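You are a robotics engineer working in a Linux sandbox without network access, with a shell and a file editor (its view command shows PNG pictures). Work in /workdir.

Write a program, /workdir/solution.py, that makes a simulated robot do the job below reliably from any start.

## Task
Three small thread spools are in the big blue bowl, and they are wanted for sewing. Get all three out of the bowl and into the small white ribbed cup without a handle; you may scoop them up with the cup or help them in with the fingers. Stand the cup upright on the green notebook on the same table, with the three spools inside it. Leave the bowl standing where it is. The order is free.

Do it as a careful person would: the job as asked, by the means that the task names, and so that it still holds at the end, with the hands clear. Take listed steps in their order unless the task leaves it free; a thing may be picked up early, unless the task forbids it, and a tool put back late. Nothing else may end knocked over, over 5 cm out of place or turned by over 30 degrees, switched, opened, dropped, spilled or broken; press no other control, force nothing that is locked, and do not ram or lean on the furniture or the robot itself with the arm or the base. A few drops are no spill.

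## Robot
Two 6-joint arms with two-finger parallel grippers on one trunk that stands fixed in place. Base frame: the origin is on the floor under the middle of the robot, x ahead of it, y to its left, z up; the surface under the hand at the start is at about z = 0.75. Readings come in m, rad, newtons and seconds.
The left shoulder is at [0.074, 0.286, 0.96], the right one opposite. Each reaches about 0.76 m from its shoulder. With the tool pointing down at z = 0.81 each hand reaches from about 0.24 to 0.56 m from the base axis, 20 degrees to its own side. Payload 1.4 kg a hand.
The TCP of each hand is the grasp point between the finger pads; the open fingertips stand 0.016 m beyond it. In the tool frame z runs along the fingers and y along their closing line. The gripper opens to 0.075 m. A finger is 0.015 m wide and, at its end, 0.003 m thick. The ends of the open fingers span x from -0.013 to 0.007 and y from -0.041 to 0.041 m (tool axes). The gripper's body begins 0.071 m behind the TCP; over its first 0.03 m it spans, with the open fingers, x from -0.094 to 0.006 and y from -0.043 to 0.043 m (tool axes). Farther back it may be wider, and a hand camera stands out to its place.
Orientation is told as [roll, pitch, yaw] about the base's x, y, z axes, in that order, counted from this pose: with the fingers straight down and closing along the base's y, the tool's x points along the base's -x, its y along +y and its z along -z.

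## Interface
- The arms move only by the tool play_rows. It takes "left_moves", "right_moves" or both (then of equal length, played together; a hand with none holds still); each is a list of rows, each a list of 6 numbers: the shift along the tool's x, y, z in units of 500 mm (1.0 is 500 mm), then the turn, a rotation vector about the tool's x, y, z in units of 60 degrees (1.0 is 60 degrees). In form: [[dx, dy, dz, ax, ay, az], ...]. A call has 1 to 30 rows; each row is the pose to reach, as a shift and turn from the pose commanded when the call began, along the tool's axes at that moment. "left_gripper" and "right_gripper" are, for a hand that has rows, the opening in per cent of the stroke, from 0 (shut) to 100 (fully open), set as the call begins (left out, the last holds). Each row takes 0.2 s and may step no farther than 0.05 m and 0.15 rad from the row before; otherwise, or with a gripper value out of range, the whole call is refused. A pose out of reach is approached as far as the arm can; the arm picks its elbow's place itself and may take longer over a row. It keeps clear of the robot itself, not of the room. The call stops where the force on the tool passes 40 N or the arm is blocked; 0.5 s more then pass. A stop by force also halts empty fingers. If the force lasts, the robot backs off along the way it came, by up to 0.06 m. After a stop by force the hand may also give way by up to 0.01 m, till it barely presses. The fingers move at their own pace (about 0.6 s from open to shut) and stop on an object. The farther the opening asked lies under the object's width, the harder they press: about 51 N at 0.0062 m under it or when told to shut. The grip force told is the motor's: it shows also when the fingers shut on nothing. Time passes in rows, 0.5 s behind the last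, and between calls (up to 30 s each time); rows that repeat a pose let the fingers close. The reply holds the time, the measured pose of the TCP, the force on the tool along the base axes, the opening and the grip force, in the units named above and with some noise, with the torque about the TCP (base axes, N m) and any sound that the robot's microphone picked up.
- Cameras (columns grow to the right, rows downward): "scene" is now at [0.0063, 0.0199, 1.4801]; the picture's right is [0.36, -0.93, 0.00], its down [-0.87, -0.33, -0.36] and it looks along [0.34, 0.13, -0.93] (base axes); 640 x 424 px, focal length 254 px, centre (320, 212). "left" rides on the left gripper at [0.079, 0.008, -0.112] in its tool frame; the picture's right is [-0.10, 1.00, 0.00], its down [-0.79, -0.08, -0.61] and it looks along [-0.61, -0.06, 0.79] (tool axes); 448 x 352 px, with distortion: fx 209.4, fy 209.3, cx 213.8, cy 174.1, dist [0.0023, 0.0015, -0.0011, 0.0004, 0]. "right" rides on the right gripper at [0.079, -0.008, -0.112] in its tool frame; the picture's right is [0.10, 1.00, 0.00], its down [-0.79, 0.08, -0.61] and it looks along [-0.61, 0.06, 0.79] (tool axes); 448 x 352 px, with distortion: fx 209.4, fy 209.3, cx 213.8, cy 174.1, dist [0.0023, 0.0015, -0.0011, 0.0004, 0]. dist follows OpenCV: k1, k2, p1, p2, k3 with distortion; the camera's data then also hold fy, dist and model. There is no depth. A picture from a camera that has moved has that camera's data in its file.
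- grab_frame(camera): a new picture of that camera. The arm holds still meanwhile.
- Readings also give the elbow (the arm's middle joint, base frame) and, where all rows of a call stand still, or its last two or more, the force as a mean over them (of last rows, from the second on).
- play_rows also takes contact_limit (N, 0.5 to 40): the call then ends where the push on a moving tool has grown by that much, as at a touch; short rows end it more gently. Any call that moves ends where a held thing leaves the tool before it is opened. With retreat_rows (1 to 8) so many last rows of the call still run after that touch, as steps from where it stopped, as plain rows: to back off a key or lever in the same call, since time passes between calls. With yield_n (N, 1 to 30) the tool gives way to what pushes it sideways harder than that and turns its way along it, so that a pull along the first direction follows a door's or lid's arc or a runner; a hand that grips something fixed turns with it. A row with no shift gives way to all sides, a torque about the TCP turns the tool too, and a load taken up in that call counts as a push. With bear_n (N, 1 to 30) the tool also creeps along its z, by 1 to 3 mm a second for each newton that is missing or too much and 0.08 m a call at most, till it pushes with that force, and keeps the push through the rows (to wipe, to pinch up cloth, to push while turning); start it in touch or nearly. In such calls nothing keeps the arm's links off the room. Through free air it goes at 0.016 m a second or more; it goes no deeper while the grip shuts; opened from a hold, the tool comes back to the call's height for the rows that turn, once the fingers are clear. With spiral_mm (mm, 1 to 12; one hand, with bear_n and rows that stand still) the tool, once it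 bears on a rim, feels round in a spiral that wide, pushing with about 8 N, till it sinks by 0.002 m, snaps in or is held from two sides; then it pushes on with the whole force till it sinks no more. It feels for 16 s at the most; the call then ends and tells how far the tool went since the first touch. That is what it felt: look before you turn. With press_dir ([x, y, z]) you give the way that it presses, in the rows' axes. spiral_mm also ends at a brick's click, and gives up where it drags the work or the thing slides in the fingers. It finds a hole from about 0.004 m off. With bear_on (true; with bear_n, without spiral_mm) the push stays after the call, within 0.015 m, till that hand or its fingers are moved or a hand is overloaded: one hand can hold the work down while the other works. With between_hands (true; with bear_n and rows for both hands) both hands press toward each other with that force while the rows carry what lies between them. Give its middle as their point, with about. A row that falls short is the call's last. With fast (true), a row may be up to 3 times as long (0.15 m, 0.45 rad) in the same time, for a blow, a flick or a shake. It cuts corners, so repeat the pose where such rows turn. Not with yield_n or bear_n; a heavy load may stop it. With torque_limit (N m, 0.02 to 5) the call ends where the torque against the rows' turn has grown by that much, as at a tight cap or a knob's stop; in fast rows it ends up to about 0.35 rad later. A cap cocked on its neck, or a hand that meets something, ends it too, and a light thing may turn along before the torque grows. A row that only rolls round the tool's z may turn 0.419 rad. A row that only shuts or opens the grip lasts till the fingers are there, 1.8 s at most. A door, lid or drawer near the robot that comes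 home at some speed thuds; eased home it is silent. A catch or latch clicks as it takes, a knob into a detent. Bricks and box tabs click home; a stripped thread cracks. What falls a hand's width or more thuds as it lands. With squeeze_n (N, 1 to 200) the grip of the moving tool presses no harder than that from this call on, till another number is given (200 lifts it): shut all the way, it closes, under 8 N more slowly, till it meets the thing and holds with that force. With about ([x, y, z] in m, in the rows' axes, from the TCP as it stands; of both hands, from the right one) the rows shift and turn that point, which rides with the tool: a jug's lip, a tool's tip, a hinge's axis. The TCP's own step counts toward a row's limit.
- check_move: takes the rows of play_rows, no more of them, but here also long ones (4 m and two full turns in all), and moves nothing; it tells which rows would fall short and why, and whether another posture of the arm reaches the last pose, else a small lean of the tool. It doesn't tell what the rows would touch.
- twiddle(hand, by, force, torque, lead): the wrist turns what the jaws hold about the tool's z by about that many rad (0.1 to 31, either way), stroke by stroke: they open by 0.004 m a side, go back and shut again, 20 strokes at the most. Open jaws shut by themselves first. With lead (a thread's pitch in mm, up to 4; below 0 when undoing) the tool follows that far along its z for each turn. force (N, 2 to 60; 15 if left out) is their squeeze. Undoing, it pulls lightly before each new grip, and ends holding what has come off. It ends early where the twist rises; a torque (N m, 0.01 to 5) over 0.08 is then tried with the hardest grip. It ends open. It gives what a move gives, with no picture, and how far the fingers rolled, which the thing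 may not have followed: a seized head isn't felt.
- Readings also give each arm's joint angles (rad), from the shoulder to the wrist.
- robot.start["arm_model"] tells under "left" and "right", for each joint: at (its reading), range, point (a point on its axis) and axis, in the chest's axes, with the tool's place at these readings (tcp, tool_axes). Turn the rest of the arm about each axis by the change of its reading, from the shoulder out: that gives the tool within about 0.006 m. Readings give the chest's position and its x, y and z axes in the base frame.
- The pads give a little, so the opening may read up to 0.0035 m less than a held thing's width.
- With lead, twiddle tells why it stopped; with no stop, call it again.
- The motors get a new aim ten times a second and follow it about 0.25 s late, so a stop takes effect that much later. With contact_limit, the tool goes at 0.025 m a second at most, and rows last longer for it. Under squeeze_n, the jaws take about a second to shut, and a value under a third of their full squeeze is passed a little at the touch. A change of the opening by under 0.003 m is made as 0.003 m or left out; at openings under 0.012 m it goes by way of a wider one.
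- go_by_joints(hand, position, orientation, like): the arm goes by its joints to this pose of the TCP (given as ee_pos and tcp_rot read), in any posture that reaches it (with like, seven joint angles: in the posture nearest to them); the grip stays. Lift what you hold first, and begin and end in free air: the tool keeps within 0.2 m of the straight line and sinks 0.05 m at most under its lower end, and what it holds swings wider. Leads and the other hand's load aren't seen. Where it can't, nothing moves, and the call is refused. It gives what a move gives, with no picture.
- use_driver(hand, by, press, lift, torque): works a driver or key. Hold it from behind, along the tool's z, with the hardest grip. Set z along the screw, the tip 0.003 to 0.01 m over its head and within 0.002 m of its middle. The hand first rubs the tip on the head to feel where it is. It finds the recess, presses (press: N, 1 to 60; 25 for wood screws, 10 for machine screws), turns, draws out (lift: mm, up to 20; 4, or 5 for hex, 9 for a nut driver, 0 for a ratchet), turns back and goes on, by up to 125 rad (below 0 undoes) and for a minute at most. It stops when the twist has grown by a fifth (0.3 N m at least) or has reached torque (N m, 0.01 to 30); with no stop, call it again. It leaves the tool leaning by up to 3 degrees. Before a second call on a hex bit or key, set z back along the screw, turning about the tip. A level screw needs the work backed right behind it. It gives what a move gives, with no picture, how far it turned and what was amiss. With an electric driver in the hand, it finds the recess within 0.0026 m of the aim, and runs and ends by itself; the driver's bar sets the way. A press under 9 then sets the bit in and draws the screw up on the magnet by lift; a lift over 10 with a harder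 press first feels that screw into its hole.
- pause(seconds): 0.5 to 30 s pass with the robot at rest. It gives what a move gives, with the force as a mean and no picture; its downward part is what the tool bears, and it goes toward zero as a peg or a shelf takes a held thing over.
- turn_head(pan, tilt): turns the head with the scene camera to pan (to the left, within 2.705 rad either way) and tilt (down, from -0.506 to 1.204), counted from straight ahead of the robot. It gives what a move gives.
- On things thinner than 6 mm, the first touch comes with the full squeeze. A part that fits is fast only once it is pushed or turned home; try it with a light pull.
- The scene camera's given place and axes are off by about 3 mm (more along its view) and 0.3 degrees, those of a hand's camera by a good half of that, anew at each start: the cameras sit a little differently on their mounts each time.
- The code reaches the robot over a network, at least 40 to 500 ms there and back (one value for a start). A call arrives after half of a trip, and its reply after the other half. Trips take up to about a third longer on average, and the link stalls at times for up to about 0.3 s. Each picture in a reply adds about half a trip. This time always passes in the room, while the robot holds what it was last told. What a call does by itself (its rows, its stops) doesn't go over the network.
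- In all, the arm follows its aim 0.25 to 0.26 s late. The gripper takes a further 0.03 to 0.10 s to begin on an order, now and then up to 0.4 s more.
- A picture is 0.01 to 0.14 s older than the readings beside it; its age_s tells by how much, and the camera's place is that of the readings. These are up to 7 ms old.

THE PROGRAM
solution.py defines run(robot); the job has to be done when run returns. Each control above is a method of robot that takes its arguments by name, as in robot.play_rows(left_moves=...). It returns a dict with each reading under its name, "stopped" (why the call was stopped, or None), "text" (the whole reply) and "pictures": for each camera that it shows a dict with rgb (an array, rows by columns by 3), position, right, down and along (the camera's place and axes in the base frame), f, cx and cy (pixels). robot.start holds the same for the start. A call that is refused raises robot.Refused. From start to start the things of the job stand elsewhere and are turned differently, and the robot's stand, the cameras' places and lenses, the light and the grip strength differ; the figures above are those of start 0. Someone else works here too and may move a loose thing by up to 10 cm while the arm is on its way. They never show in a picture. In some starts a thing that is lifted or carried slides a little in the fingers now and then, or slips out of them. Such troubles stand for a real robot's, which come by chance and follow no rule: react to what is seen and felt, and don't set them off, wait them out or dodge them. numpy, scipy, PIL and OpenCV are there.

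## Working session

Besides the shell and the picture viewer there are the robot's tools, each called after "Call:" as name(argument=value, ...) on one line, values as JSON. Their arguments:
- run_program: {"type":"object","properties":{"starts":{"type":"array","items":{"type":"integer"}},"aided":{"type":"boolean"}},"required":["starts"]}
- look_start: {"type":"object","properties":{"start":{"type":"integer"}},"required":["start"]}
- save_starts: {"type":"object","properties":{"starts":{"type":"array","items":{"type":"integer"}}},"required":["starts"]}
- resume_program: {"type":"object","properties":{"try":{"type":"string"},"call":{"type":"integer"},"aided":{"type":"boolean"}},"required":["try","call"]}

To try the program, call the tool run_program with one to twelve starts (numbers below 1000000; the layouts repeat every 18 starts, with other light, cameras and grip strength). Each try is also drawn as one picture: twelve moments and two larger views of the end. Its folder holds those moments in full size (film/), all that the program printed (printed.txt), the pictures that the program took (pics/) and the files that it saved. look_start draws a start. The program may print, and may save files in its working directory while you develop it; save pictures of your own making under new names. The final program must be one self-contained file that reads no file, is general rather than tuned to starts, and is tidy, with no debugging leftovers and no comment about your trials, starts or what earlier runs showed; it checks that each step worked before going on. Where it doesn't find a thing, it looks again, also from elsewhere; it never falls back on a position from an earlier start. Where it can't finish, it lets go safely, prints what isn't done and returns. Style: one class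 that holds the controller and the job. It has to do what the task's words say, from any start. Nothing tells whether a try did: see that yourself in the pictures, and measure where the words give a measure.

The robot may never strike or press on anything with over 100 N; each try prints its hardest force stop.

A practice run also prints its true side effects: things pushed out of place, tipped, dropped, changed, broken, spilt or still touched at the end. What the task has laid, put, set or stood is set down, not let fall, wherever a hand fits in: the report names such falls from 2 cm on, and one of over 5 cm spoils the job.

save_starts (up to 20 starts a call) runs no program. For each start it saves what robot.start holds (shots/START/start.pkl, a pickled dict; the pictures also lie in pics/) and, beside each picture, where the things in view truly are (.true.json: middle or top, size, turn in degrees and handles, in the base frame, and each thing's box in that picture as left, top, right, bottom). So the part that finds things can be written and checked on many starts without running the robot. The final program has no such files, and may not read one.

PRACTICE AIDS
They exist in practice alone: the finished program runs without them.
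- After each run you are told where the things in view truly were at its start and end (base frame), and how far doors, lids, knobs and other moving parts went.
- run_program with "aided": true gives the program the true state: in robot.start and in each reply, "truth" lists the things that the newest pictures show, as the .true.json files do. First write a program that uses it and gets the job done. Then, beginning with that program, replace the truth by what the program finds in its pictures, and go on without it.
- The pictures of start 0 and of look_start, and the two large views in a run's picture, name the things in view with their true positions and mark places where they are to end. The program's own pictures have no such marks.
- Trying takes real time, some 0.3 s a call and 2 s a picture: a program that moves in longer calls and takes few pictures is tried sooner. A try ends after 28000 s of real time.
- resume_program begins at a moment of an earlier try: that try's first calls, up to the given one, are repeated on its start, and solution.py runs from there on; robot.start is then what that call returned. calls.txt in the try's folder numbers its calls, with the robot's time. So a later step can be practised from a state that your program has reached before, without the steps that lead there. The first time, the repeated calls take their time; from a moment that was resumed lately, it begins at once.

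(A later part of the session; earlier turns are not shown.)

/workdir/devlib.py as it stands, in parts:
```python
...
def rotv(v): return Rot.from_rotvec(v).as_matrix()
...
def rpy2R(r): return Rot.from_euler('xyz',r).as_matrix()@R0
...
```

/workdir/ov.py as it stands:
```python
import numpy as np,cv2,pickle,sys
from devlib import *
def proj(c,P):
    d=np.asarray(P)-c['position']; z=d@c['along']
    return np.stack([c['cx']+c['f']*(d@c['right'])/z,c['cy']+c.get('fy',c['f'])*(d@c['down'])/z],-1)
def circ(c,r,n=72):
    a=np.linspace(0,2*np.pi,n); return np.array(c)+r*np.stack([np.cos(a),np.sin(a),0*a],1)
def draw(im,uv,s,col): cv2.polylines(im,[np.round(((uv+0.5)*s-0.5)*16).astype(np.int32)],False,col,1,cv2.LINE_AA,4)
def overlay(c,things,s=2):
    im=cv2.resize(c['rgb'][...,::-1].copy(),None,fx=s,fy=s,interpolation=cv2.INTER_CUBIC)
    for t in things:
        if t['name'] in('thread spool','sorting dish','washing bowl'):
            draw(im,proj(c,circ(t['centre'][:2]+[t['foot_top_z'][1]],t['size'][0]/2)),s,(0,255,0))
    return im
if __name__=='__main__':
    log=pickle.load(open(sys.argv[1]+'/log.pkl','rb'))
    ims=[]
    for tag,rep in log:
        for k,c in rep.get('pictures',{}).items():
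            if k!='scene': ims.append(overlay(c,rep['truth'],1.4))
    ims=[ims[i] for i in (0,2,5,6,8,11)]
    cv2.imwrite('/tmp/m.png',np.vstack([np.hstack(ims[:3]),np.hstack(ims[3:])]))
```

View /tmp/m.png

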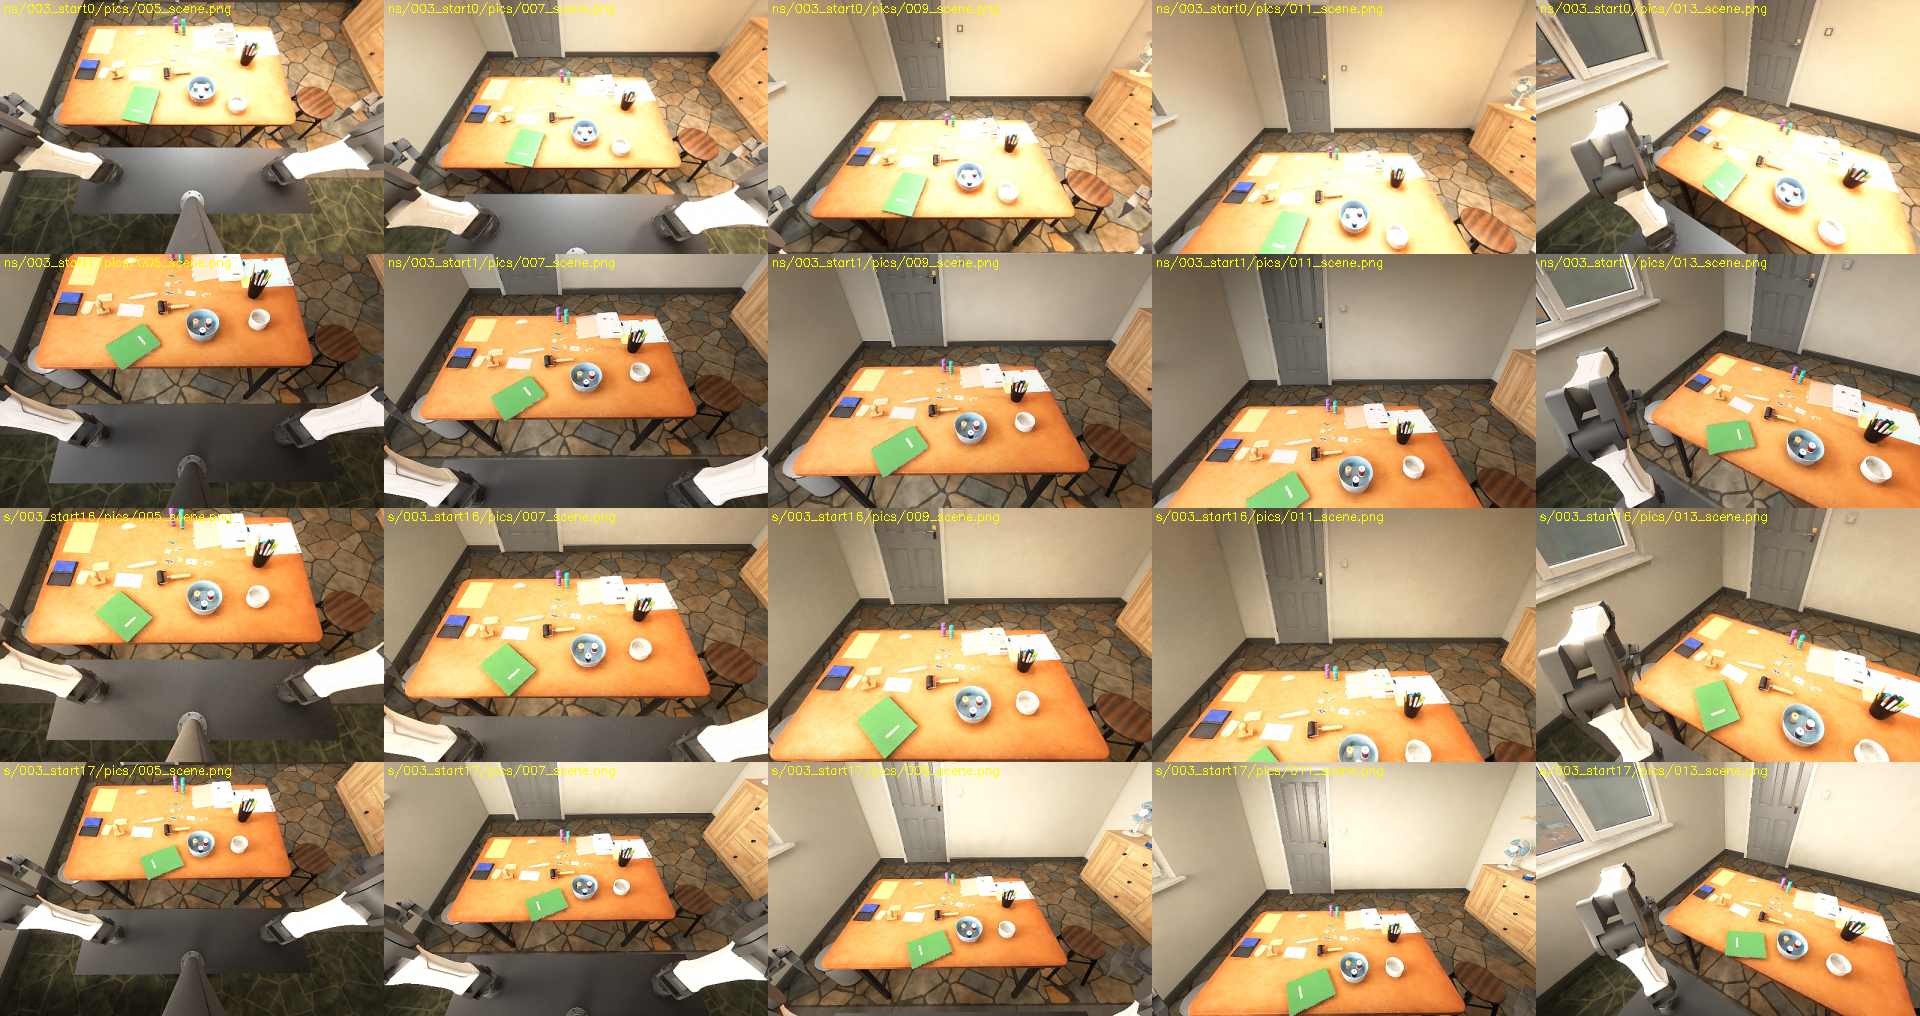

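```bash
cd /workdir; python3 - <<'E'
import pickle,numpy as np,cv2
from ov import *
log=pickle.load(open('runs/003_start0/log.pkl','rb'))
st={};L=[]
for t,r in log:
    st={**st,**r}
    if 'left' in r['pictures']: L.append(st); last=r
print(last.keys(),last['text'])
out=[]
for r,ax,off in ((L[0],0,[0,0.017,0]),(L[1],1,[0,0,0])):
    c=r['pictures']['left']; p=np.array(r['right_ee_pos']);R=rpy2R(r['right_tcp_rot'])
    u,v=np.meshgrid(np.arange(-0.11,0.07,0.0002) if ax==0 else np.arange(-0.09,0.09,0.0002),np.arange(-0.12,0.04,0.0002))
    P=np.zeros(u.shape+(3,));P[...,ax]=u;P[...,2]=v;P+=off
    uv=proj(c,P@R.T+p).astype(np.float32)
    im=cv2.remap(c['rgb'][...,::-1].copy(),uv[...,0],uv[...,1],cv2.INTER_CUBIC)
    im=(255*(im/255.)**0.7).astype(np.uint8)
    for k in range(0,900,50): im[::4,k]=(0,255,0)
    for k in range(0,800,50): im[k,::4]=(0,255,0)
    out.append(im[:800,:900])
cv2.imwrite('/tmp/m.png',cv2.resize(np.hstack(out),None,fx=.75,fy=.75,interpolation=cv2.INTER_AREA))
c=L[0]['pictures']['left'];p=np.array(L[0]['left_ee_pos']);R=rpy2R(L[0]['left_tcp_rot'])
print(R.T@(c['position']-p),R.T@c['right'],R.T@c['down'],R.T@c['along'])
for x in (-0.013,0.007):
  for y in (-0.0375,0.0375): print(x,y,proj(c,R@[x,y,0.016]+p))
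E
```

```text
dict_keys(['stopped', 'text', 'taken', 'truth', 'pictures']) taken
[ 0.0785  0.0066 -0.1122] [-0.0985  0.9952 -0.0024] [-0.7862 -0.0792 -0.613 ] [-0.6101 -0.0585  0.7901]
-0.013 -0.0375 [167.7242 170.0076]
-0.013 0.0375 [267.0683 161.8837]
0.007 -0.0375 [161.1144 147.3531]
0.007 0.0375 [268.7277 137.8424]
```

View /tmp/m.png

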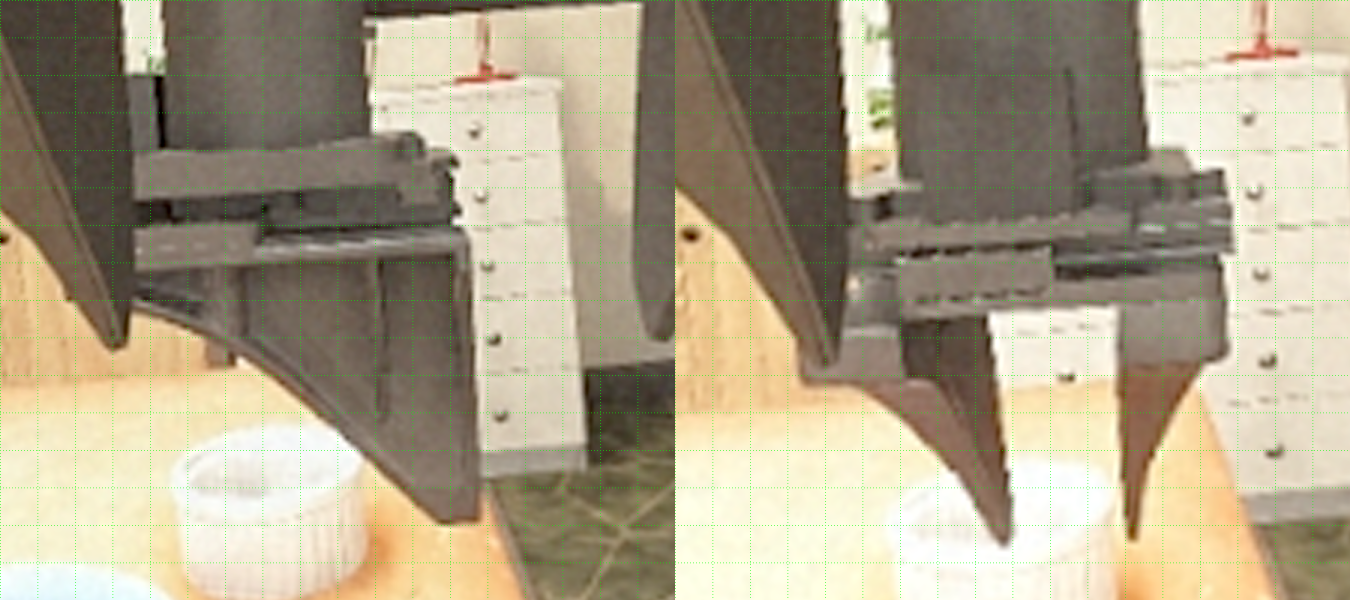

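```bash
cd /workdir; python3 - <<'E'
import pickle,numpy as np,cv2
from ov import *
rowsim=[]
for h in ('right','left'):
  tiles=[]
  for i in range(0,18,2):
    s=pickle.load(open(f'shots/{i}/start.pkl','rb'))
    c=s['pictures'][h];p=np.array(s[h+'_ee_pos']);R=rpy2R(s[h+'_tcp_rot'])
    print(h,i,R.T@(c['position']-p),R.T@c['right'],R.T@c['along'],c['f'],c['cx'],c['cy'],c['dist'][:2])
    t=[]
    for y in (-0.039,0.039):
        uv=proj(c,R@[0.007,y,0.016]+p)
        crop=cv2.getRectSubPix(c['rgb'][...,::-1].copy(),(30,30),tuple(map(float,uv)))
        crop=cv2.resize(crop,(150,150),interpolation=cv2.INTER_CUBIC); cv2.circle(crop,(75,75),2,(0,255,0),-1);t.append(crop)
    tiles.append(np.vstack(t))
  rowsim.append(np.hstack(tiles))
cv2.imwrite('/tmp/m.png',np.vstack(rowsim))
E
```

```text
right 0 [ 0.0803 -0.0077 -0.1119] [0.0976 0.9953 0.0013] [-0.6095  0.0588  0.7906] 209.4 213.8 174.1 [0.0023 0.0015]
right 2 [ 0.0795 -0.0088 -0.1118] [0.0992 0.9951 0.0017] [-0.6089  0.0595  0.791 ] 209.4 213.8 174.1 [0.0023 0.0015]
right 4 [ 0.0779 -0.0088 -0.1117] [ 0.0972  0.9952 -0.0001] [-0.6101  0.0597  0.7901] 209.4 213.8 174.1 [0.0023 0.0015]
right 6 [ 0.0779 -0.0094 -0.1116] [ 0.0972  0.9952 -0.0001] [-0.6101  0.0598  0.7901] 209.4 213.8 174.1 [0.0023 0.0015]
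right 8 [ 0.0789 -0.0061 -0.1119] [ 0.0975  0.9952 -0.0007] [-0.6085  0.0602  0.7913] 209.4 213.8 174.1 [0.0023 0.0015]
right 10 [ 0.077  -0.0073 -0.1114] [0.0959 0.9953 0.001 ] [-0.609   0.0579  0.7911] 209.4 213.8 174.1 [0.0023 0.0015]
right 12 [ 0.0807 -0.0081 -0.1116] [ 0.0985  0.9951 -0.0013] [-0.609   0.0614  0.7907] 209.4 213.8 174.1 [0.0023 0.0015]
right 14 [ 0.0777 -0.0062 -0.1117] [0.0977 0.9952 0.0006] [-0.608   0.0592  0.7917] 209.4 213.8 174.1 [0.0023 0.0015]
right 16 [ 0.079  -0.006  -0.1117] [0.0965 0.9953 0.0005] [-0.6103  0.0589  0.79  ] 209.4 213.8 174.1 [0.0023 0.0015]
left 0 [ 0.0805  0.0073 -0.1123] [-0.0964  0.9954  0.0014] [-0.6102 -0.0603  0.7901] 209.4 213.8 174.1 [0.0023 0.0015]
left 2 [ 0.0793  0.006  -0.1123] [-0.0955  0.9954  0.0004] [-0.6089 -0.0587  0.791 ] 209.4 213.8 174.1 [0.0023 0.0015]
left 4 [ 0.077   0.0075 -0.1125] [-0.098   0.9952  0.0008] [-0.61   -0.0606  0.7901] 209.4 213.8 174.1 [0.0023 0.0015]
left 6 [ 0.0771  0.0066 -0.1122] [-0.0968  0.9954 -0.0001] [-0.6089 -0.0591  0.7911] 209.4 213.8 174.1 [0.0023 0.0015]
left 8 [ 0.0797  0.0095 -0.1123] [-0.0951  0.9954  0.0015] [-0.6088 -0.0593  0.7911] 209.4 213.8 174.1 [0.0023 0.0015]
left 10 [ 0.0772  0.0088 -0.1125] [-0.0982  0.9951 -0.0006] [-0.6102 -0.0598  0.7899] 209.4 213.8 174.1 [0.0023 0.0015]
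left 12 [ 0.0806  0.0068 -0.1122] [-0.0964  0.9953 -0.0015] [-0.6092 -0.0578  0.7909] 209.4 213.8 174.1 [0.0023 0.0015]
left 14 [ 0.0784  0.0099 -0.1124] [-0.098   0.9952  0.0012] [-0.6079 -0.0608  0.7918] 209.4 213.8 174.1 [0.0023 0.0015]
left 16 [ 0.0797  0.0095 -0.1123] [-0.0974  0.9952 -0.0004] [-0.6097 -0.0593  0.7904] 209.4 213.8 174.1 [0.0023 0.0015]
```

View /tmp/m.png

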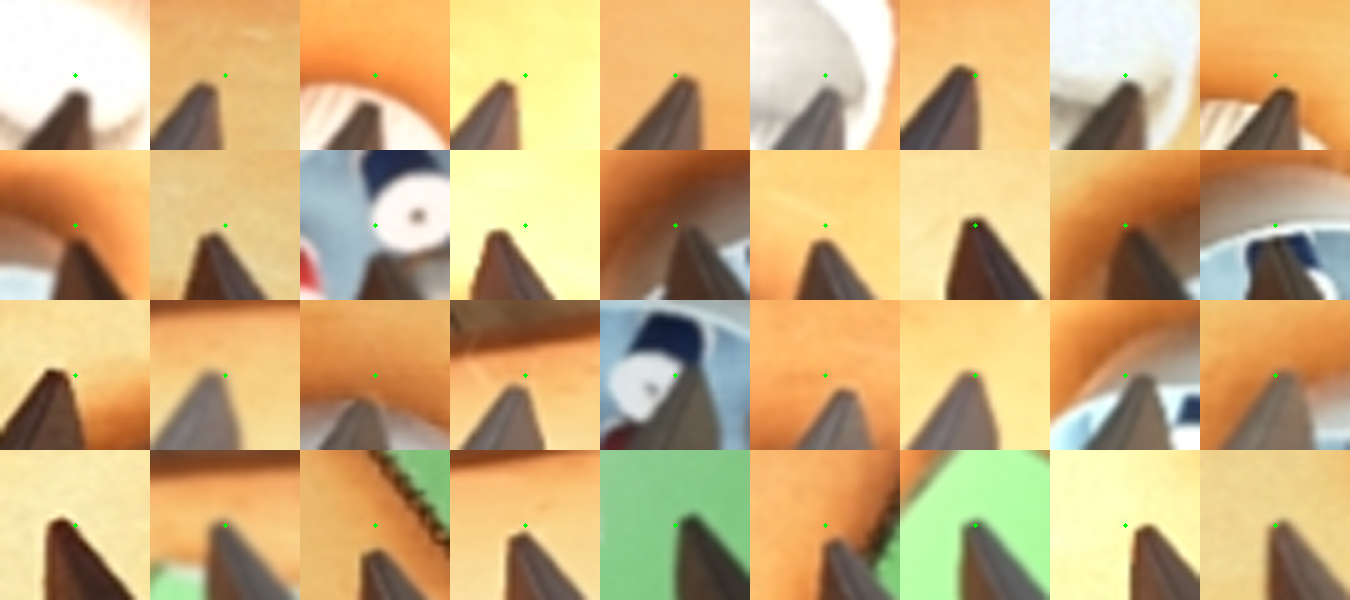

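```bash
cd /workdir; python3 - <<'E'
import pickle,numpy as np,cv2
from ov import *
for h,pts in (('right',[(159,145),(270,155)]),('left',[(157,149),(268,139)])):
  out=[]
  for i in range(18):
    s=pickle.load(open(f'shots/{i}/start.pkl','rb'))
    c=s['pictures'][h];p=np.array(s[h+'_ee_pos']);R=rpy2R(s[h+'_tcp_rot'])
    r=[]
    for x,y in pts:
        g=cv2.resize(c['rgb'][y-10:y+10,x-10:x+10].max(2).astype(np.float32),None,fx=5,fy=5,interpolation=cv2.INTER_CUBIC)
        m=g<(np.percentile(g,5)+np.percentile(g,60))/2
        n,l=cv2.connectedComponents(m.astype(np.uint8)); k=np.bincount(l[-1][l[-1]>0]).argmax() if (l[-1]>0).any() else 0
        ys,xs=np.nonzero(l==k); t=ys.min()
        r+=[x-10+(xs[ys<t+8].mean()+.5)/5-.5,y-10+t/5-.5]
    out.append(np.r_[r,R.T@(c['position']-p)*1000])
  out=np.array(out); print(h); print(np.round(out[:12],1)); print(np.median(out,0))
E
```

```text
right
[[ 158.6  143.9  269.9  153.1   80.3   -7.7 -111.9]
 [ 154.7  140.1  268.9  149.9   79.6   -6.8 -111.9]
 [ 155.4  141.3  268.8  151.3   79.5   -8.8 -111.8]
 [ 156.1  140.3  267.3  149.5   78.8   -5.9 -111.6]
 [ 158.   142.9  274.6  152.5   77.9   -8.8 -111.7]
 [ 158.9  141.5  270.2  150.9   77.5   -6.7 -111.5]
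 [ 155.9  138.7  267.4  148.7   77.9   -9.4 -111.6]
 [ 156.8  139.7  270.3  149.7   80.5   -7.  -111.7]
 [ 157.3  139.3  270.6  149.1   78.9   -6.1 -111.9]
 [ 157.9  139.5  272.1  149.7   78.5   -6.5 -111.9]
 [ 158.1  139.1  270.2  149.7   77.    -7.3 -111.4]
 [ 158.1  140.5  271.8  150.5   79.7   -9.1 -111.6]]
[ 157.3162  139.9     270.0304  149.7      78.8479   -7.3578 -111.7022]
left
[[ 155.2  148.5  267.5  139.1   80.5    7.3 -112.3]
 [ 156.5  148.9  269.2  138.9   80.4    8.5 -112.5]
 [ 157.6  147.9  271.4  138.3   79.3    6.  -112.3]
 [ 156.5  147.7  269.7  138.1   79.7    9.7 -112.4]
 [ 153.8  149.5  270.5  140.5   77.     7.5 -112.5]
 [ 158.7  149.5  272.6  139.5   78.2    9.2 -112.3]
 [ 156.7  148.1  270.7  137.7   77.1    6.6 -112.2]
 [ 156.8  148.7  270.7  138.5   81.2    8.6 -112.3]
 [ 154.9  138.5  270.3  138.1   79.7    9.5 -112.3]
 [ 158.1  150.3  269.4  140.9   78.8    9.2 -112.3]
 [ 159.8  148.5  276.7  136.5   77.2    8.8 -112.5]
 [ 159.4  151.7  257.9  134.7   79.5    6.4 -112.3]]
[ 157.584   148.5     269.9848  138.5      79.3624    8.5903 -112.3117]
```

```bash
cd /workdir; cat > per0.py <<'E'
import numpy as np, cv2, pickle, time
from devlib import *
UP=np.array([0,0,1.])
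def view(pic):
    f=np.array([pic['f'],pic.get('fy',pic['f'])]); c=np.array([pic['cx'],pic['cy']],float)
    rgb=np.ascontiguousarray(pic['rgb'])
    axes=Rot.from_matrix(np.column_stack([pic['right'],pic['down'],pic['along']])).as_matrix()
    return dict(o=np.array(pic['position'],float),R=axes,f=f,c=c-0.5,rgb=rgb.astype(np.float32))
def project(cam,P):
    d=(np.asarray(P)-cam['o'])@cam['R']
    return d[...,:2]/np.maximum(d[...,2:],1e-3)*cam['f']+cam['c']
def sample(img,uv):
    m=np.clip(uv,-9,9999).reshape(-1,2).astype(np.float32); n=len(m); pad=(-n)%1024
    m=np.vstack([m,np.zeros((pad,2),np.float32)]).reshape(-1,1024,2)
    out=cv2.remap(img,m,None,cv2.INTER_LINEAR,borderMode=cv2.BORDER_CONSTANT,borderValue=(np.nan,)*4)
    return out.reshape((-1,)+img.shape[2:])[:n].reshape(uv.shape[:-1]+img.shape[2:])
def ring(r,n):
    a=np.arange(n)*2*np.pi/n; u=np.column_stack([np.cos(a),np.sin(a),0*a]); return r*u,np.cross(UP,u)
def normals(cam,P,T):
    uv=project(cam,P); t=project(cam,P+1e-4*T)-uv
    n=np.stack([-t[...,1],t[...,0]],-1); return uv,n/(np.linalg.norm(n,axis=-1,keepdims=True)+1e-12)
def fit(cam,img,model,x0,sigma,reach=(6,4,2.5,2.5),floor=2.0):
    x=np.array(x0,float); x0=x.copy(); sigma=np.array(sigma,float)
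    for w in reach:
        P,T=model(x); uv,n=normals(cam,P,T)
        s=np.arange(-w,w+.01,.25); pts=uv[:,None]+s[:,None]*n[:,None]
        g=np.nan_to_num(sample(img,pts-.75*n[:,None])-sample(img,pts+.75*n[:,None]))/1.5
        k=np.argmax(g*(1-.5*(s/w)**2),1); i=np.arange(len(k))
        for _ in range(3):
            kk=np.clip(k[:,None]+[-1,0,1],0,len(s)-1); k=kk[i,np.argmax(g[i[:,None],kk],1)]
        ok=(g[i,k]>floor)&(k>0)&(k<len(s)-1); goal=pts[i,k]
        for _ in range(4):
            res=lambda x:((project(cam,model(x)[0])-goal)*n).sum(1)
            r=res(x); J=np.column_stack([(res(x+d)-r)/1e-5 for d in 1e-5*np.eye(len(x))])
            W=ok/(1+(r/(0.25*w))**2)**2*np.minimum(1,g[i,k]/(4*floor))/0.8**2
            H=J.T@(W[:,None]*J)+np.diag(sigma**-2.)
            x=x-np.linalg.solve(H,J.T@(W*r)+(x-x0)/sigma**2)
    good=ok&(np.abs(res(x))<1.0)
    return x,good,goal,np.sqrt(np.diag(np.linalg.inv(H)))
def rim_model(r,n=120):
    P,T=ring(r,n)
    def m(x):
        R=rotv([x[3],x[4],0]); return P@R.T+x[:3],T@R.T
    return m
def search(cam,img,r,cands,blur=1.5):
    b=cv2.GaussianBlur(img,(0,0),blur); G=np.dstack([cv2.Sobel(b,-1,1,0,scale=1/8),cv2.Sobel(b,-1,0,1,scale=1/8)])
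    G/=np.linalg.norm(G,axis=2,keepdims=True)+1.5
    P,T=ring(r,40); uv,n=normals(cam,cands[:,None]+P,T)
    s=np.nan_to_num(-(sample(G,uv)*n).sum(-1)); return (np.maximum(s,0)**3).mean(1)
def grid(c,span,step,zs=(0,)):
    a=np.arange(-span,span+1e-9,step); return np.stack(np.meshgrid(a,a,zs),-1).reshape(-1,3)+c
if __name__=='__main__':
    log=pickle.load(open('runs/002_start0/log.pkl','rb')); st={}; tiles=[]
    for tag,rep in log:
        st={**st,**rep}
        for k,c in rep['pictures'].items():
            cam=view(c); img=cv2.GaussianBlur(cam['rgb'][...,2],(0,0),0.7); vis=cv2.resize(c['rgb'][...,::-1].copy(),None,fx=1,fy=1)
            for name,r,cen in (('cup',0.044,[0.417,-0.238,0.796]),('bowl',0.073,[0.5,-0.05,0.813])):
                uv=project(cam,cen)
                if not(0<uv[0]<448 and 10<uv[1]<240): continue
                C=grid(cen,0.03,0.003,np.arange(-.018,.019,.006) if k!='scene' else (0,)); s=search(cam,img,r,C)
                x,good,goal,sd=fit(cam,img,rim_model(r),np.r_[C[s.argmax()],0,0],[.03,.03,.03,.08,.08] if k!='scene' else [.03,.03,1e-4,1e-4,1e-4])
                R=rotv([x[3],x[4],0]); p=np.array(st['right_ee_pos']); 
                print(k,name,'s %.2f good %.2f'%(s.max(),good.mean()),'tilt',np.round(np.degrees(x[3:]),1),'tcp err',np.round((R.T@(p-x[:3])+cen-p)*1000,1),np.round((x[:3]-cen)*1000,1),'sd',np.round(sd[:3]*1000,1),np.round(np.degrees(sd[3:]),1),np.round(p,2),np.round(st['right_tcp_rot'],2))
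                for g,ok in zip(goal,good): cv2.circle(vis,tuple(np.round(g).astype(int)),0,(0,255,0) if ok else (0,0,255),-1)
            if k!='scene': tiles.append(vis[:260])
    cv2.imwrite('/tmp/m.png',np.vstack([np.hstack(tiles[i:i+4]) for i in (0,4,8)]))
E
python3 per0.py
```

```text
scene cup s 0.62 good 0.66 tilt [-0. -0.] tcp err [ 3.2  3.1 -0. ] [-3.2 -3.1  0. ] sd [0.6 0.5 0.1] [0. 0.] [ 0.2  -0.52  1.  ] [-0.  0. -1.]
scene bowl s 0.58 good 0.55 tilt [-0. -0.] tcp err [-0.1 -0.4 -0. ] [0.1 0.4 0. ] sd [0.7 0.6 0.1] [0. 0.] [ 0.2  -0.52  1.  ] [-0.  0. -1.]
right cup s 0.80 good 1.00 tilt [0.6 0.9] tcp err [ 2.8  5.8 -6.6] [-5.2 -4.2  6.6] sd [0.2 0.2 0.9] [1.1 1.1] [ 0.42 -0.24  0.95] [ 0.   -0.01  0.16]
right bowl s 0.52 good 0.65 tilt [-1.6  1.5] tcp err [12.8  4.5 -9.3] [-16.4  -8.1   2.5] sd [1.1 2.8 3.2] [0.7 0.5] [ 0.42 -0.24  0.95] [ 0.   -0.01  0.16]
right cup s 0.80 good 1.00 tilt [0.1 1.4] tcp err [ 0.8  3.5 -4.2] [-2.9 -3.4  4.3] sd [0.2 0.1 0.6] [0.7 0.6] [ 0.42 -0.24  0.88] [ 0.   -0.01  0.17]
right bowl s 0.46 good 0.59 tilt [-1.6  1.8] tcp err [12.1  7.2 -7.9] [-14.3  -9.    0.8] sd [1.3 3.7 3. ] [0.6 0.4] [ 0.42 -0.24  0.88] [ 0.   -0.01  0.17]
right cup s 0.76 good 0.97 tilt [0.4 1. ] tcp err [ 0.9  1.9 -3.1] [-1.6 -1.6  3.1] sd [0.2 0.1 0.4] [0.5 0.5] [ 0.42 -0.24  0.84] [ 0.   -0.01  0.17]
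right bowl s 0.43 good 0.57 tilt [-0.8  1.5] tcp err [10.6  1.3 -0.2] [-11.5  -1.7  -4.2] sd [1.7 4.7 3. ] [0.5 0.3] [ 0.42 -0.24  0.84] [ 0.   -0.01  0.17]
right cup s 0.50 good 0.64 tilt [-0.5  0.3] tcp err [ 4.6  4.5 -2.2] [-5.3 -5.8  2.2] sd [0.6 0.3 0.7] [0.9 1.4] [ 0.42 -0.24  0.95] [ 0.   -0.45  0.17]
right bowl s 0.69 good 1.00 tilt [-1.8  1.4] tcp err [11.   5.  -2.2] [-14.3  -9.2  -5.1] sd [0.4 0.6 0.6] [0.2 0.2] [ 0.42 -0.24  0.95] [ 0.   -0.45  0.17]
right cup s 0.78 good 0.97 tilt [-1.2  1.1] tcp err [ 1.5  1.2 -0.2] [-3.2 -3.   0.4] sd [0.3 0.1 0.4] [0.3 0.3] [ 0.42 -0.24  0.88] [ 0.   -0.46  0.17]
right bowl s 0.72 good 0.89 tilt [-1.6  1.2] tcp err [10.8  4.1  1.2] [-12.4  -6.3  -7.8] sd [0.5 0.8 0.5] [0.2 0.2] [ 0.42 -0.24  0.88] [ 0.   -0.46  0.17]
right cup s 0.71 good 0.97 tilt [-1.3  1. ] tcp err [1.1 1.2 0.9] [-2.  -2.3 -0.8] sd [0.3 0.1 0.3] [0.2 0.2] [ 0.42 -0.24  0.84] [ 0.   -0.46  0.17]
right bowl s 0.53 good 0.71 tilt [-1.9  1.2] tcp err [11.4  7.2  0.6] [-12.1  -8.4  -8. ] sd [1.6 2.9 1.4] [0.3 0.2] [ 0.42 -0.24  0.84] [ 0.   -0.46  0.17]
right cup s 0.77 good 0.97 tilt [-0.5  2.2] tcp err [ -5.7  -0.3 -14.1] [ 0.1 -0.9 13.6] sd [0.3 0.3 0.7] [0.6 0.6] [ 0.38 -0.12  0.95] [-0.01 -0.    0.51]
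right bowl s 0.78 good 0.97 tilt [-1.3  1. ] tcp err [ 6.7  0.2 -6.7] [-9.1 -3.2  3.3] sd [0.5 0.4 0.8] [0.4 0.4] [ 0.38 -0.12  0.95] [-0.01 -0.    0.51]
right cup s 0.45 good 0.60 tilt [-2.   1.4] tcp err [-6.9 -2.5 -4.5] [ 4.9 -0.4  8.7] sd [1.2 0.6 2.4] [0.9 1. ] [ 0.4  -0.11  0.89] [-0.   -0.01  0.51]
right bowl s 0.62 good 0.74 tilt [-1.7  1.4] tcp err [ 4.2  0.4 -6.6] [-5.9 -2.4  2.8] sd [0.7 0.6 0.9] [0.3 0.4] [ 0.4  -0.11  0.89] [-0.   -0.01  0.51]
right cup s 0.34 good 0.44 tilt [-1.7  1.2] tcp err [-6.8 -2.7 -3.9] [5.6 1.1 7.7] sd [2.8 1.5 5.2] [0.9 2.2] [ 0.41 -0.1   0.85] [-0.   -0.01  0.51]
right bowl s 0.46 good 0.47 tilt [-1.   1.5] tcp err [ 3.  -0.2 -4.3] [-4.  -0.5  1.3] sd [1.  0.8 1.2] [0.4 0.5] [ 0.41 -0.1   0.85] [-0.   -0.01  0.51]
right bowl s 0.58 good 0.81 tilt [-1.6  0.2] tcp err [ 1.3  3.8 -4.1] [-1.8 -7.2  3.8] sd [0.2 0.2 0.4] [0.3 0.3] [ 0.48 -0.06  0.94] [ 0.   -0.42  0.51]
right bowl s 0.47 good 0.79 tilt [-1.7  0.6] tcp err [ 0.2  2.4 -2.1] [-1.  -4.5  2.2] sd [0.1 0.1 0.2] [0.2 0.2] [ 0.5  -0.05  0.88] [ 0.   -0.46  0.51]
right bowl s 0.56 good 0.84 tilt [-1.7  0.5] tcp err [ 0.3  1.4 -1.4] [-0.7 -2.7  1.6] sd [0.1 0.1 0.2] [0.1 0.2] [ 0.5  -0.05  0.86] [ 0.   -0.46  0.52]
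right bowl s 0.65 good 0.95 tilt [-1.9  0.5] tcp err [ 1.   3.3 -1.7] [-1.6 -5.8  0.7] sd [0.2 0.2 0.3] [0.2 0.2] [ 0.46 -0.07  0.89] [ 0.   -0.44  0.52]
right bowl s 0.72 good 0.95 tilt [-1.8  0.3] tcp err [ 1.   3.2 -1.4] [-1.5 -5.6  0.5] sd [0.2 0.2 0.3] [0.2 0.2] [ 0.46 -0.07  0.89] [ 0.   -0.44  0.52]
scene cup s 0.53 good 0.71 tilt [-0. -0.] tcp err [ 4.9  2.9 -0. ] [-4.9 -2.9  0. ] sd [0.5 0.5 0.1] [0. 0.] [ 0.46 -0.07  0.89] [ 0.   -0.44  0.52]
scene bowl s 0.44 good 0.62 tilt [ 0. -0.] tcp err [ 6.5 -0.9 -0. ] [-6.5  0.9  0. ] sd [0.6 0.6 0.1] [0. 0.] [ 0.46 -0.07  0.89] [ 0.   -0.44  0.52]
```

View /tmp/m.png

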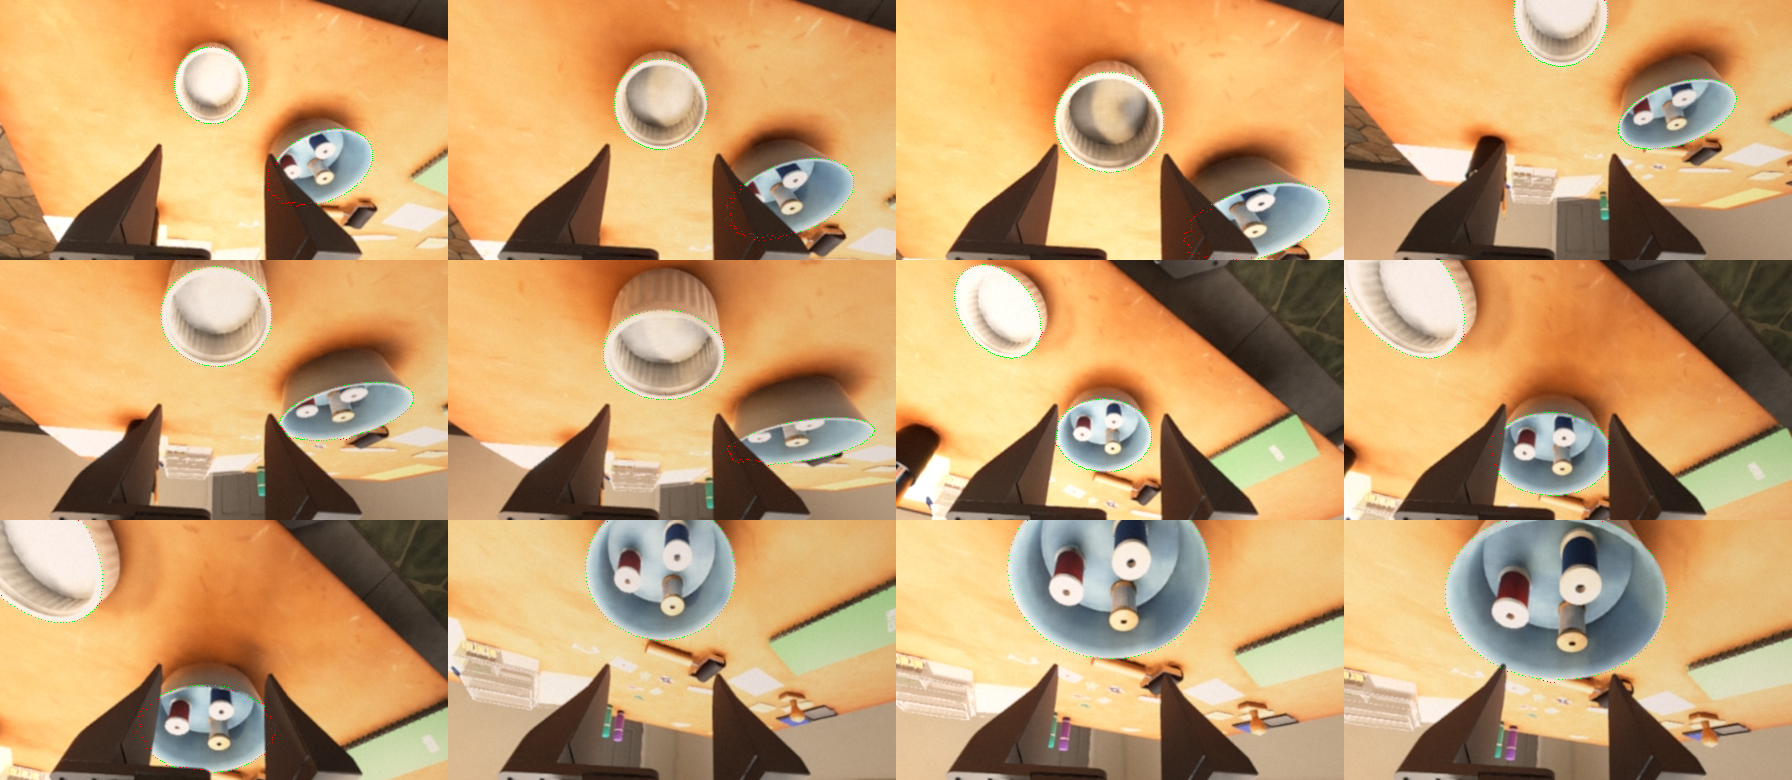

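```bash
cd /workdir; cat > /tmp/g.py <<'E'
import sys; sys.path.insert(0,'/workdir')
from per0 import *
log=pickle.load(open('runs/002_start0/log.pkl','rb'))
pics=[r['pictures']['right'] for t,r in log if 'right' in r['pictures']]
def level(c,r,cen):
    cam=view(c); img=cv2.GaussianBlur(cam['rgb'][...,2],(0,0),0.7)
    C=grid(cen,0.03,0.003,np.arange(-.018,.019,.006)); s=search(cam,img,r,C)
    x,good,goal,sd=fit(cam,img,rim_model(r),np.r_[C[s.argmax()],0,0],[.03,.03,.03,.08,.08])
    R=rotv([x[3],x[4],0]); cam['o']=R.T@(cam['o']-x[:3])+[0,0,cen[2]]; cam['R']=R.T@cam['R']; return cam,img
def show(cam,rings,box,S=5):
    im=cv2.resize(cam['rgb'][...,::-1].astype(np.uint8),None,fx=S,fy=S,interpolation=cv2.INTER_CUBIC)
    for c,r in rings:
        for p in project(cam,ring(r,50)[0]+c): cv2.circle(im,tuple(np.round((p+.5)*S-.5).astype(int)),1,(0,255,0),-1)
    return im[box[1]*S:(box[1]+140)*S,box[0]*S:(box[0]+130)*S]
cup=[([0,0,.796],.045),([0,0,.795],.0405),([0,0,.79],.0385),([0,0,.756],.036),([0,0,.751],.04)]
out=[show(level(pics[2],.045,[0.417,-0.238,0.796])[0],cup,(150,45)),show(level(pics[5],.045,[0.417,-0.238,0.796])[0],cup,(150,3))]
cam,img=level(pics[11],.075,[0.5,-0.05,0.813])
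sp=[]
for c in ([.02,-.03],[.02,.03],[-.03,0]):
    c=rotv([0,0,0.04])@np.r_[c,0.797]
    P,T=ring(1,40)
    C=grid(c,.008,.001); s=search(cam,img,.013,C,1.); c=C[s.argmax()]
    x,good,goal,sd=fit(cam,img,lambda x:(P*x[3]+x[:3],T),np.r_[c,.014],[.01,.01,1e-4,.01],(3,2,2)); print(x,good.mean())
    sp+=[(x[:3],x[3]),(x[:3],.003),(x[:3]-[0,0,.039],x[3])]
out.append(show(cam,sp+[([0,0,.754],.057)],(140,0)))
cv2.imwrite('/tmp/m.png',np.hstack(out))
cam,img=level(pics[5],.045,[0.417,-0.238,0.796])
for k in (1,2,4,5):
    cam,img=level(pics[k],.045,[0.417,-0.238,0.796]); P,T=ring(1,80)
    m=P[:,0]>-0.1
    x,good,goal,sd=fit(cam,img,lambda x:(P[m]*x[0]+[0,0,x[1]],T[m]),[.036,.756],[.005,.005],(4,3,2),1.); print('floor',x,good.mean(),sd,cam['o'])
E
python3 /tmp/g.py
```

```text
[ 0.0207 -0.0296  0.797   0.0143] 0.85
[0.0187 0.0301 0.797  0.0139] 1.0
[-0.0301 -0.0012  0.797   0.0141] 0.975
floor [0.0356 0.7598] 0.4883720930232558 [0.0007 0.0019] [-0.0816 -0.0193  0.9925]
floor [0.0357 0.7547] 0.5581395348837209 [0.0006 0.0016] [-0.08   -0.0192  0.9548]
floor [0.0374 0.7576] 0.8372093023255814 [0.0006 0.0009] [-0.1186 -0.0284  0.9496]
floor [0.0379 0.7572] 0.9069767441860465 [0.0006 0.0008] [-0.1201 -0.0296  0.9107]
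```

View /tmp/m.png

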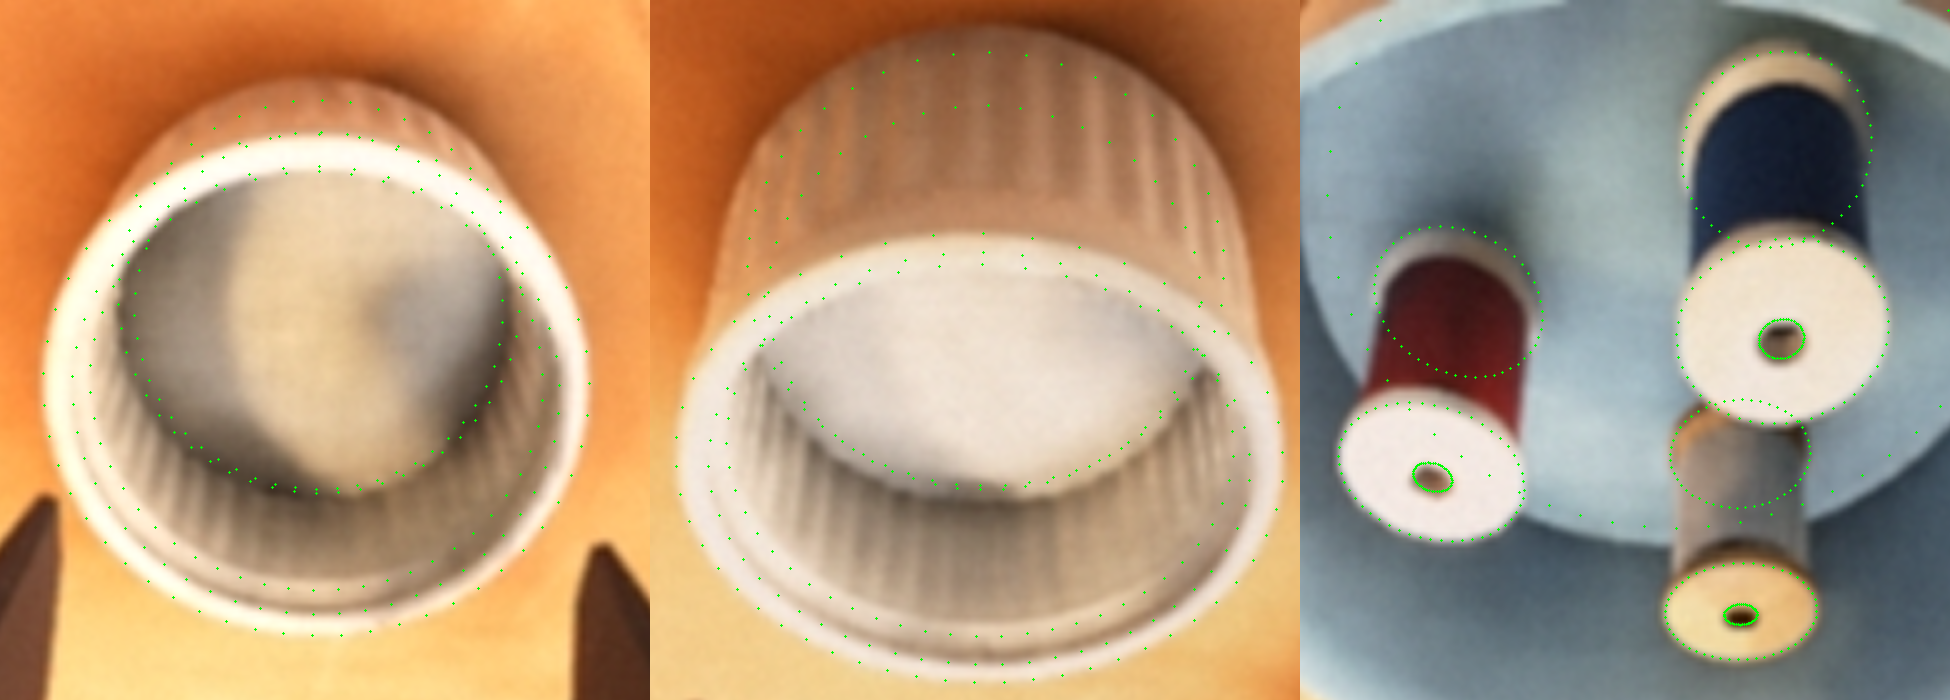

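```bash
cd /workdir; df -h /workdir | tail -1; cat > /tmp/g.py <<'E'
import sys; sys.path.insert(0,'/workdir')
from per0 import *
from scipy.optimize import least_squares
def outline(w,par):
    x0,t0,k1,k2,xi,ki=par
    h=np.linspace(0.002,0.018,12); P=[];T=[]
    for s in (1,-1):
        o=np.column_stack([x0+0*h,s*(w/2+t0+k1*h+k2*h*h),0.016-h]); i=np.column_stack([xi-ki*h,s*(w/2+0*h),0.016-h])
        P+=[o,i,[[x0,s*(w/2+t0/2),0.016]]*3]; T+=[s*np.gradient(o,axis=0),-s*np.gradient(i,axis=0),[[0,1e-3,0]]*3]
    T=np.vstack(T); return np.vstack(P),T/np.linalg.norm(T,axis=1)[:,None]
data=[]
for i in range(18):
    s=pickle.load(open(f'shots/{i}/start.pkl','rb'))
    for h in ('left','right'):
        cam=view(s['pictures'][h]);p=np.array(s[h+'_ee_pos']);R=rpy2R(s[h+'_tcp_rot'])
        cam['o']=R.T@(cam['o']-p);cam['R']=R.T@cam['R']; data.append((cam,cv2.GaussianBlur(cam['rgb'].max(2),(0,0),.7),s[h+'_gripper_width']))
par=np.array([0.006,0.002,0.2,3,-0.003,1.05])
for it in range(6):
    out=[]
    for cam,img,w in data:
        P,T=outline(w,par)
        x,good,goal,sd=fit(cam,img,lambda x:(P+x,T),[0,0,0],[.003]*3,(7,5,3,2.5))
        out.append((x,good,goal,normals(cam,P+x,T)[1]))
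    X=np.array([o[0] for o in out]); print(par,X.mean(0)*1000,X.std(0)*1000,np.mean([o[1].mean() for o in out]),np.min([o[1].mean() for o in out]))
    def res(q):
        return np.concatenate([((project(cam,outline(w,q)[0]+x-X.mean(0)*[1,0,1])-goal)*n).sum(1) for (cam,img,w),(x,good,goal,n) in zip(data,out)])
    par=least_squares(res,par,loss='cauchy',f_scale=.5,x_scale=[1e-3,1e-3,.1,3,1e-3,.1]).x
tiles=[]
for (cam,img,w),(x,good,goal,n) in list(zip(data,out))[:9]:
    S=4;im=cv2.resize(cam['rgb'][...,::-1].astype(np.uint8),None,fx=S,fy=S,interpolation=cv2.INTER_CUBIC)
    for p,g in zip(project(cam,outline(w,par)[0]+x),good): cv2.circle(im,tuple(np.round((p+.5)*S-.5).astype(int)),1,(0,255,0) if g else (255,0,255),-1)
    tiles.append(im[130*S:200*S,135*S:295*S])
cv2.imwrite('/tmp/m.png',np.vstack([np.hstack(tiles[i:i+3]) for i in (0,3,6)]))
E
python3 /tmp/g.py
```

```text
/dev/vda        252G  1.5G   80G   2% /
[ 0.006  0.002  0.2    3.    -0.003  1.05 ] [ 0.0498  0.7104 -0.6455] [2.0046 1.4559 1.6771] 0.941872427983539 0.8148148148148148
[ 0.0056  0.0029  0.1989 -1.1279 -0.0045  0.8447] [-0.008   0.6934  0.0476] [2.0508 1.4499 1.7424] 0.9706790123456788 0.7962962962962963
[ 0.0056  0.0029  0.1921 -0.6097 -0.0043  0.8772] [ 0.0126  0.6917 -0.0535] [2.0495 1.4504 1.743 ] 0.9737654320987653 0.8148148148148148
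[ 0.0056  0.0029  0.1886 -0.4434 -0.0044  0.87  ] [ 0.0139  0.6896 -0.0648] [2.047  1.4497 1.7398] 0.971707818930041 0.8148148148148148
[ 0.0056  0.0029  0.1887 -0.4345 -0.0044  0.8726] [ 0.02    0.6905 -0.0539] [2.0458 1.4476 1.7407] 0.9727366255144031 0.7962962962962963
[ 0.0056  0.0029  0.1968 -0.8147 -0.0044  0.8692] [ 0.0173  0.6887 -0.0714] [2.0487 1.45   1.7471] 0.9732510288065842 0.7962962962962963
```

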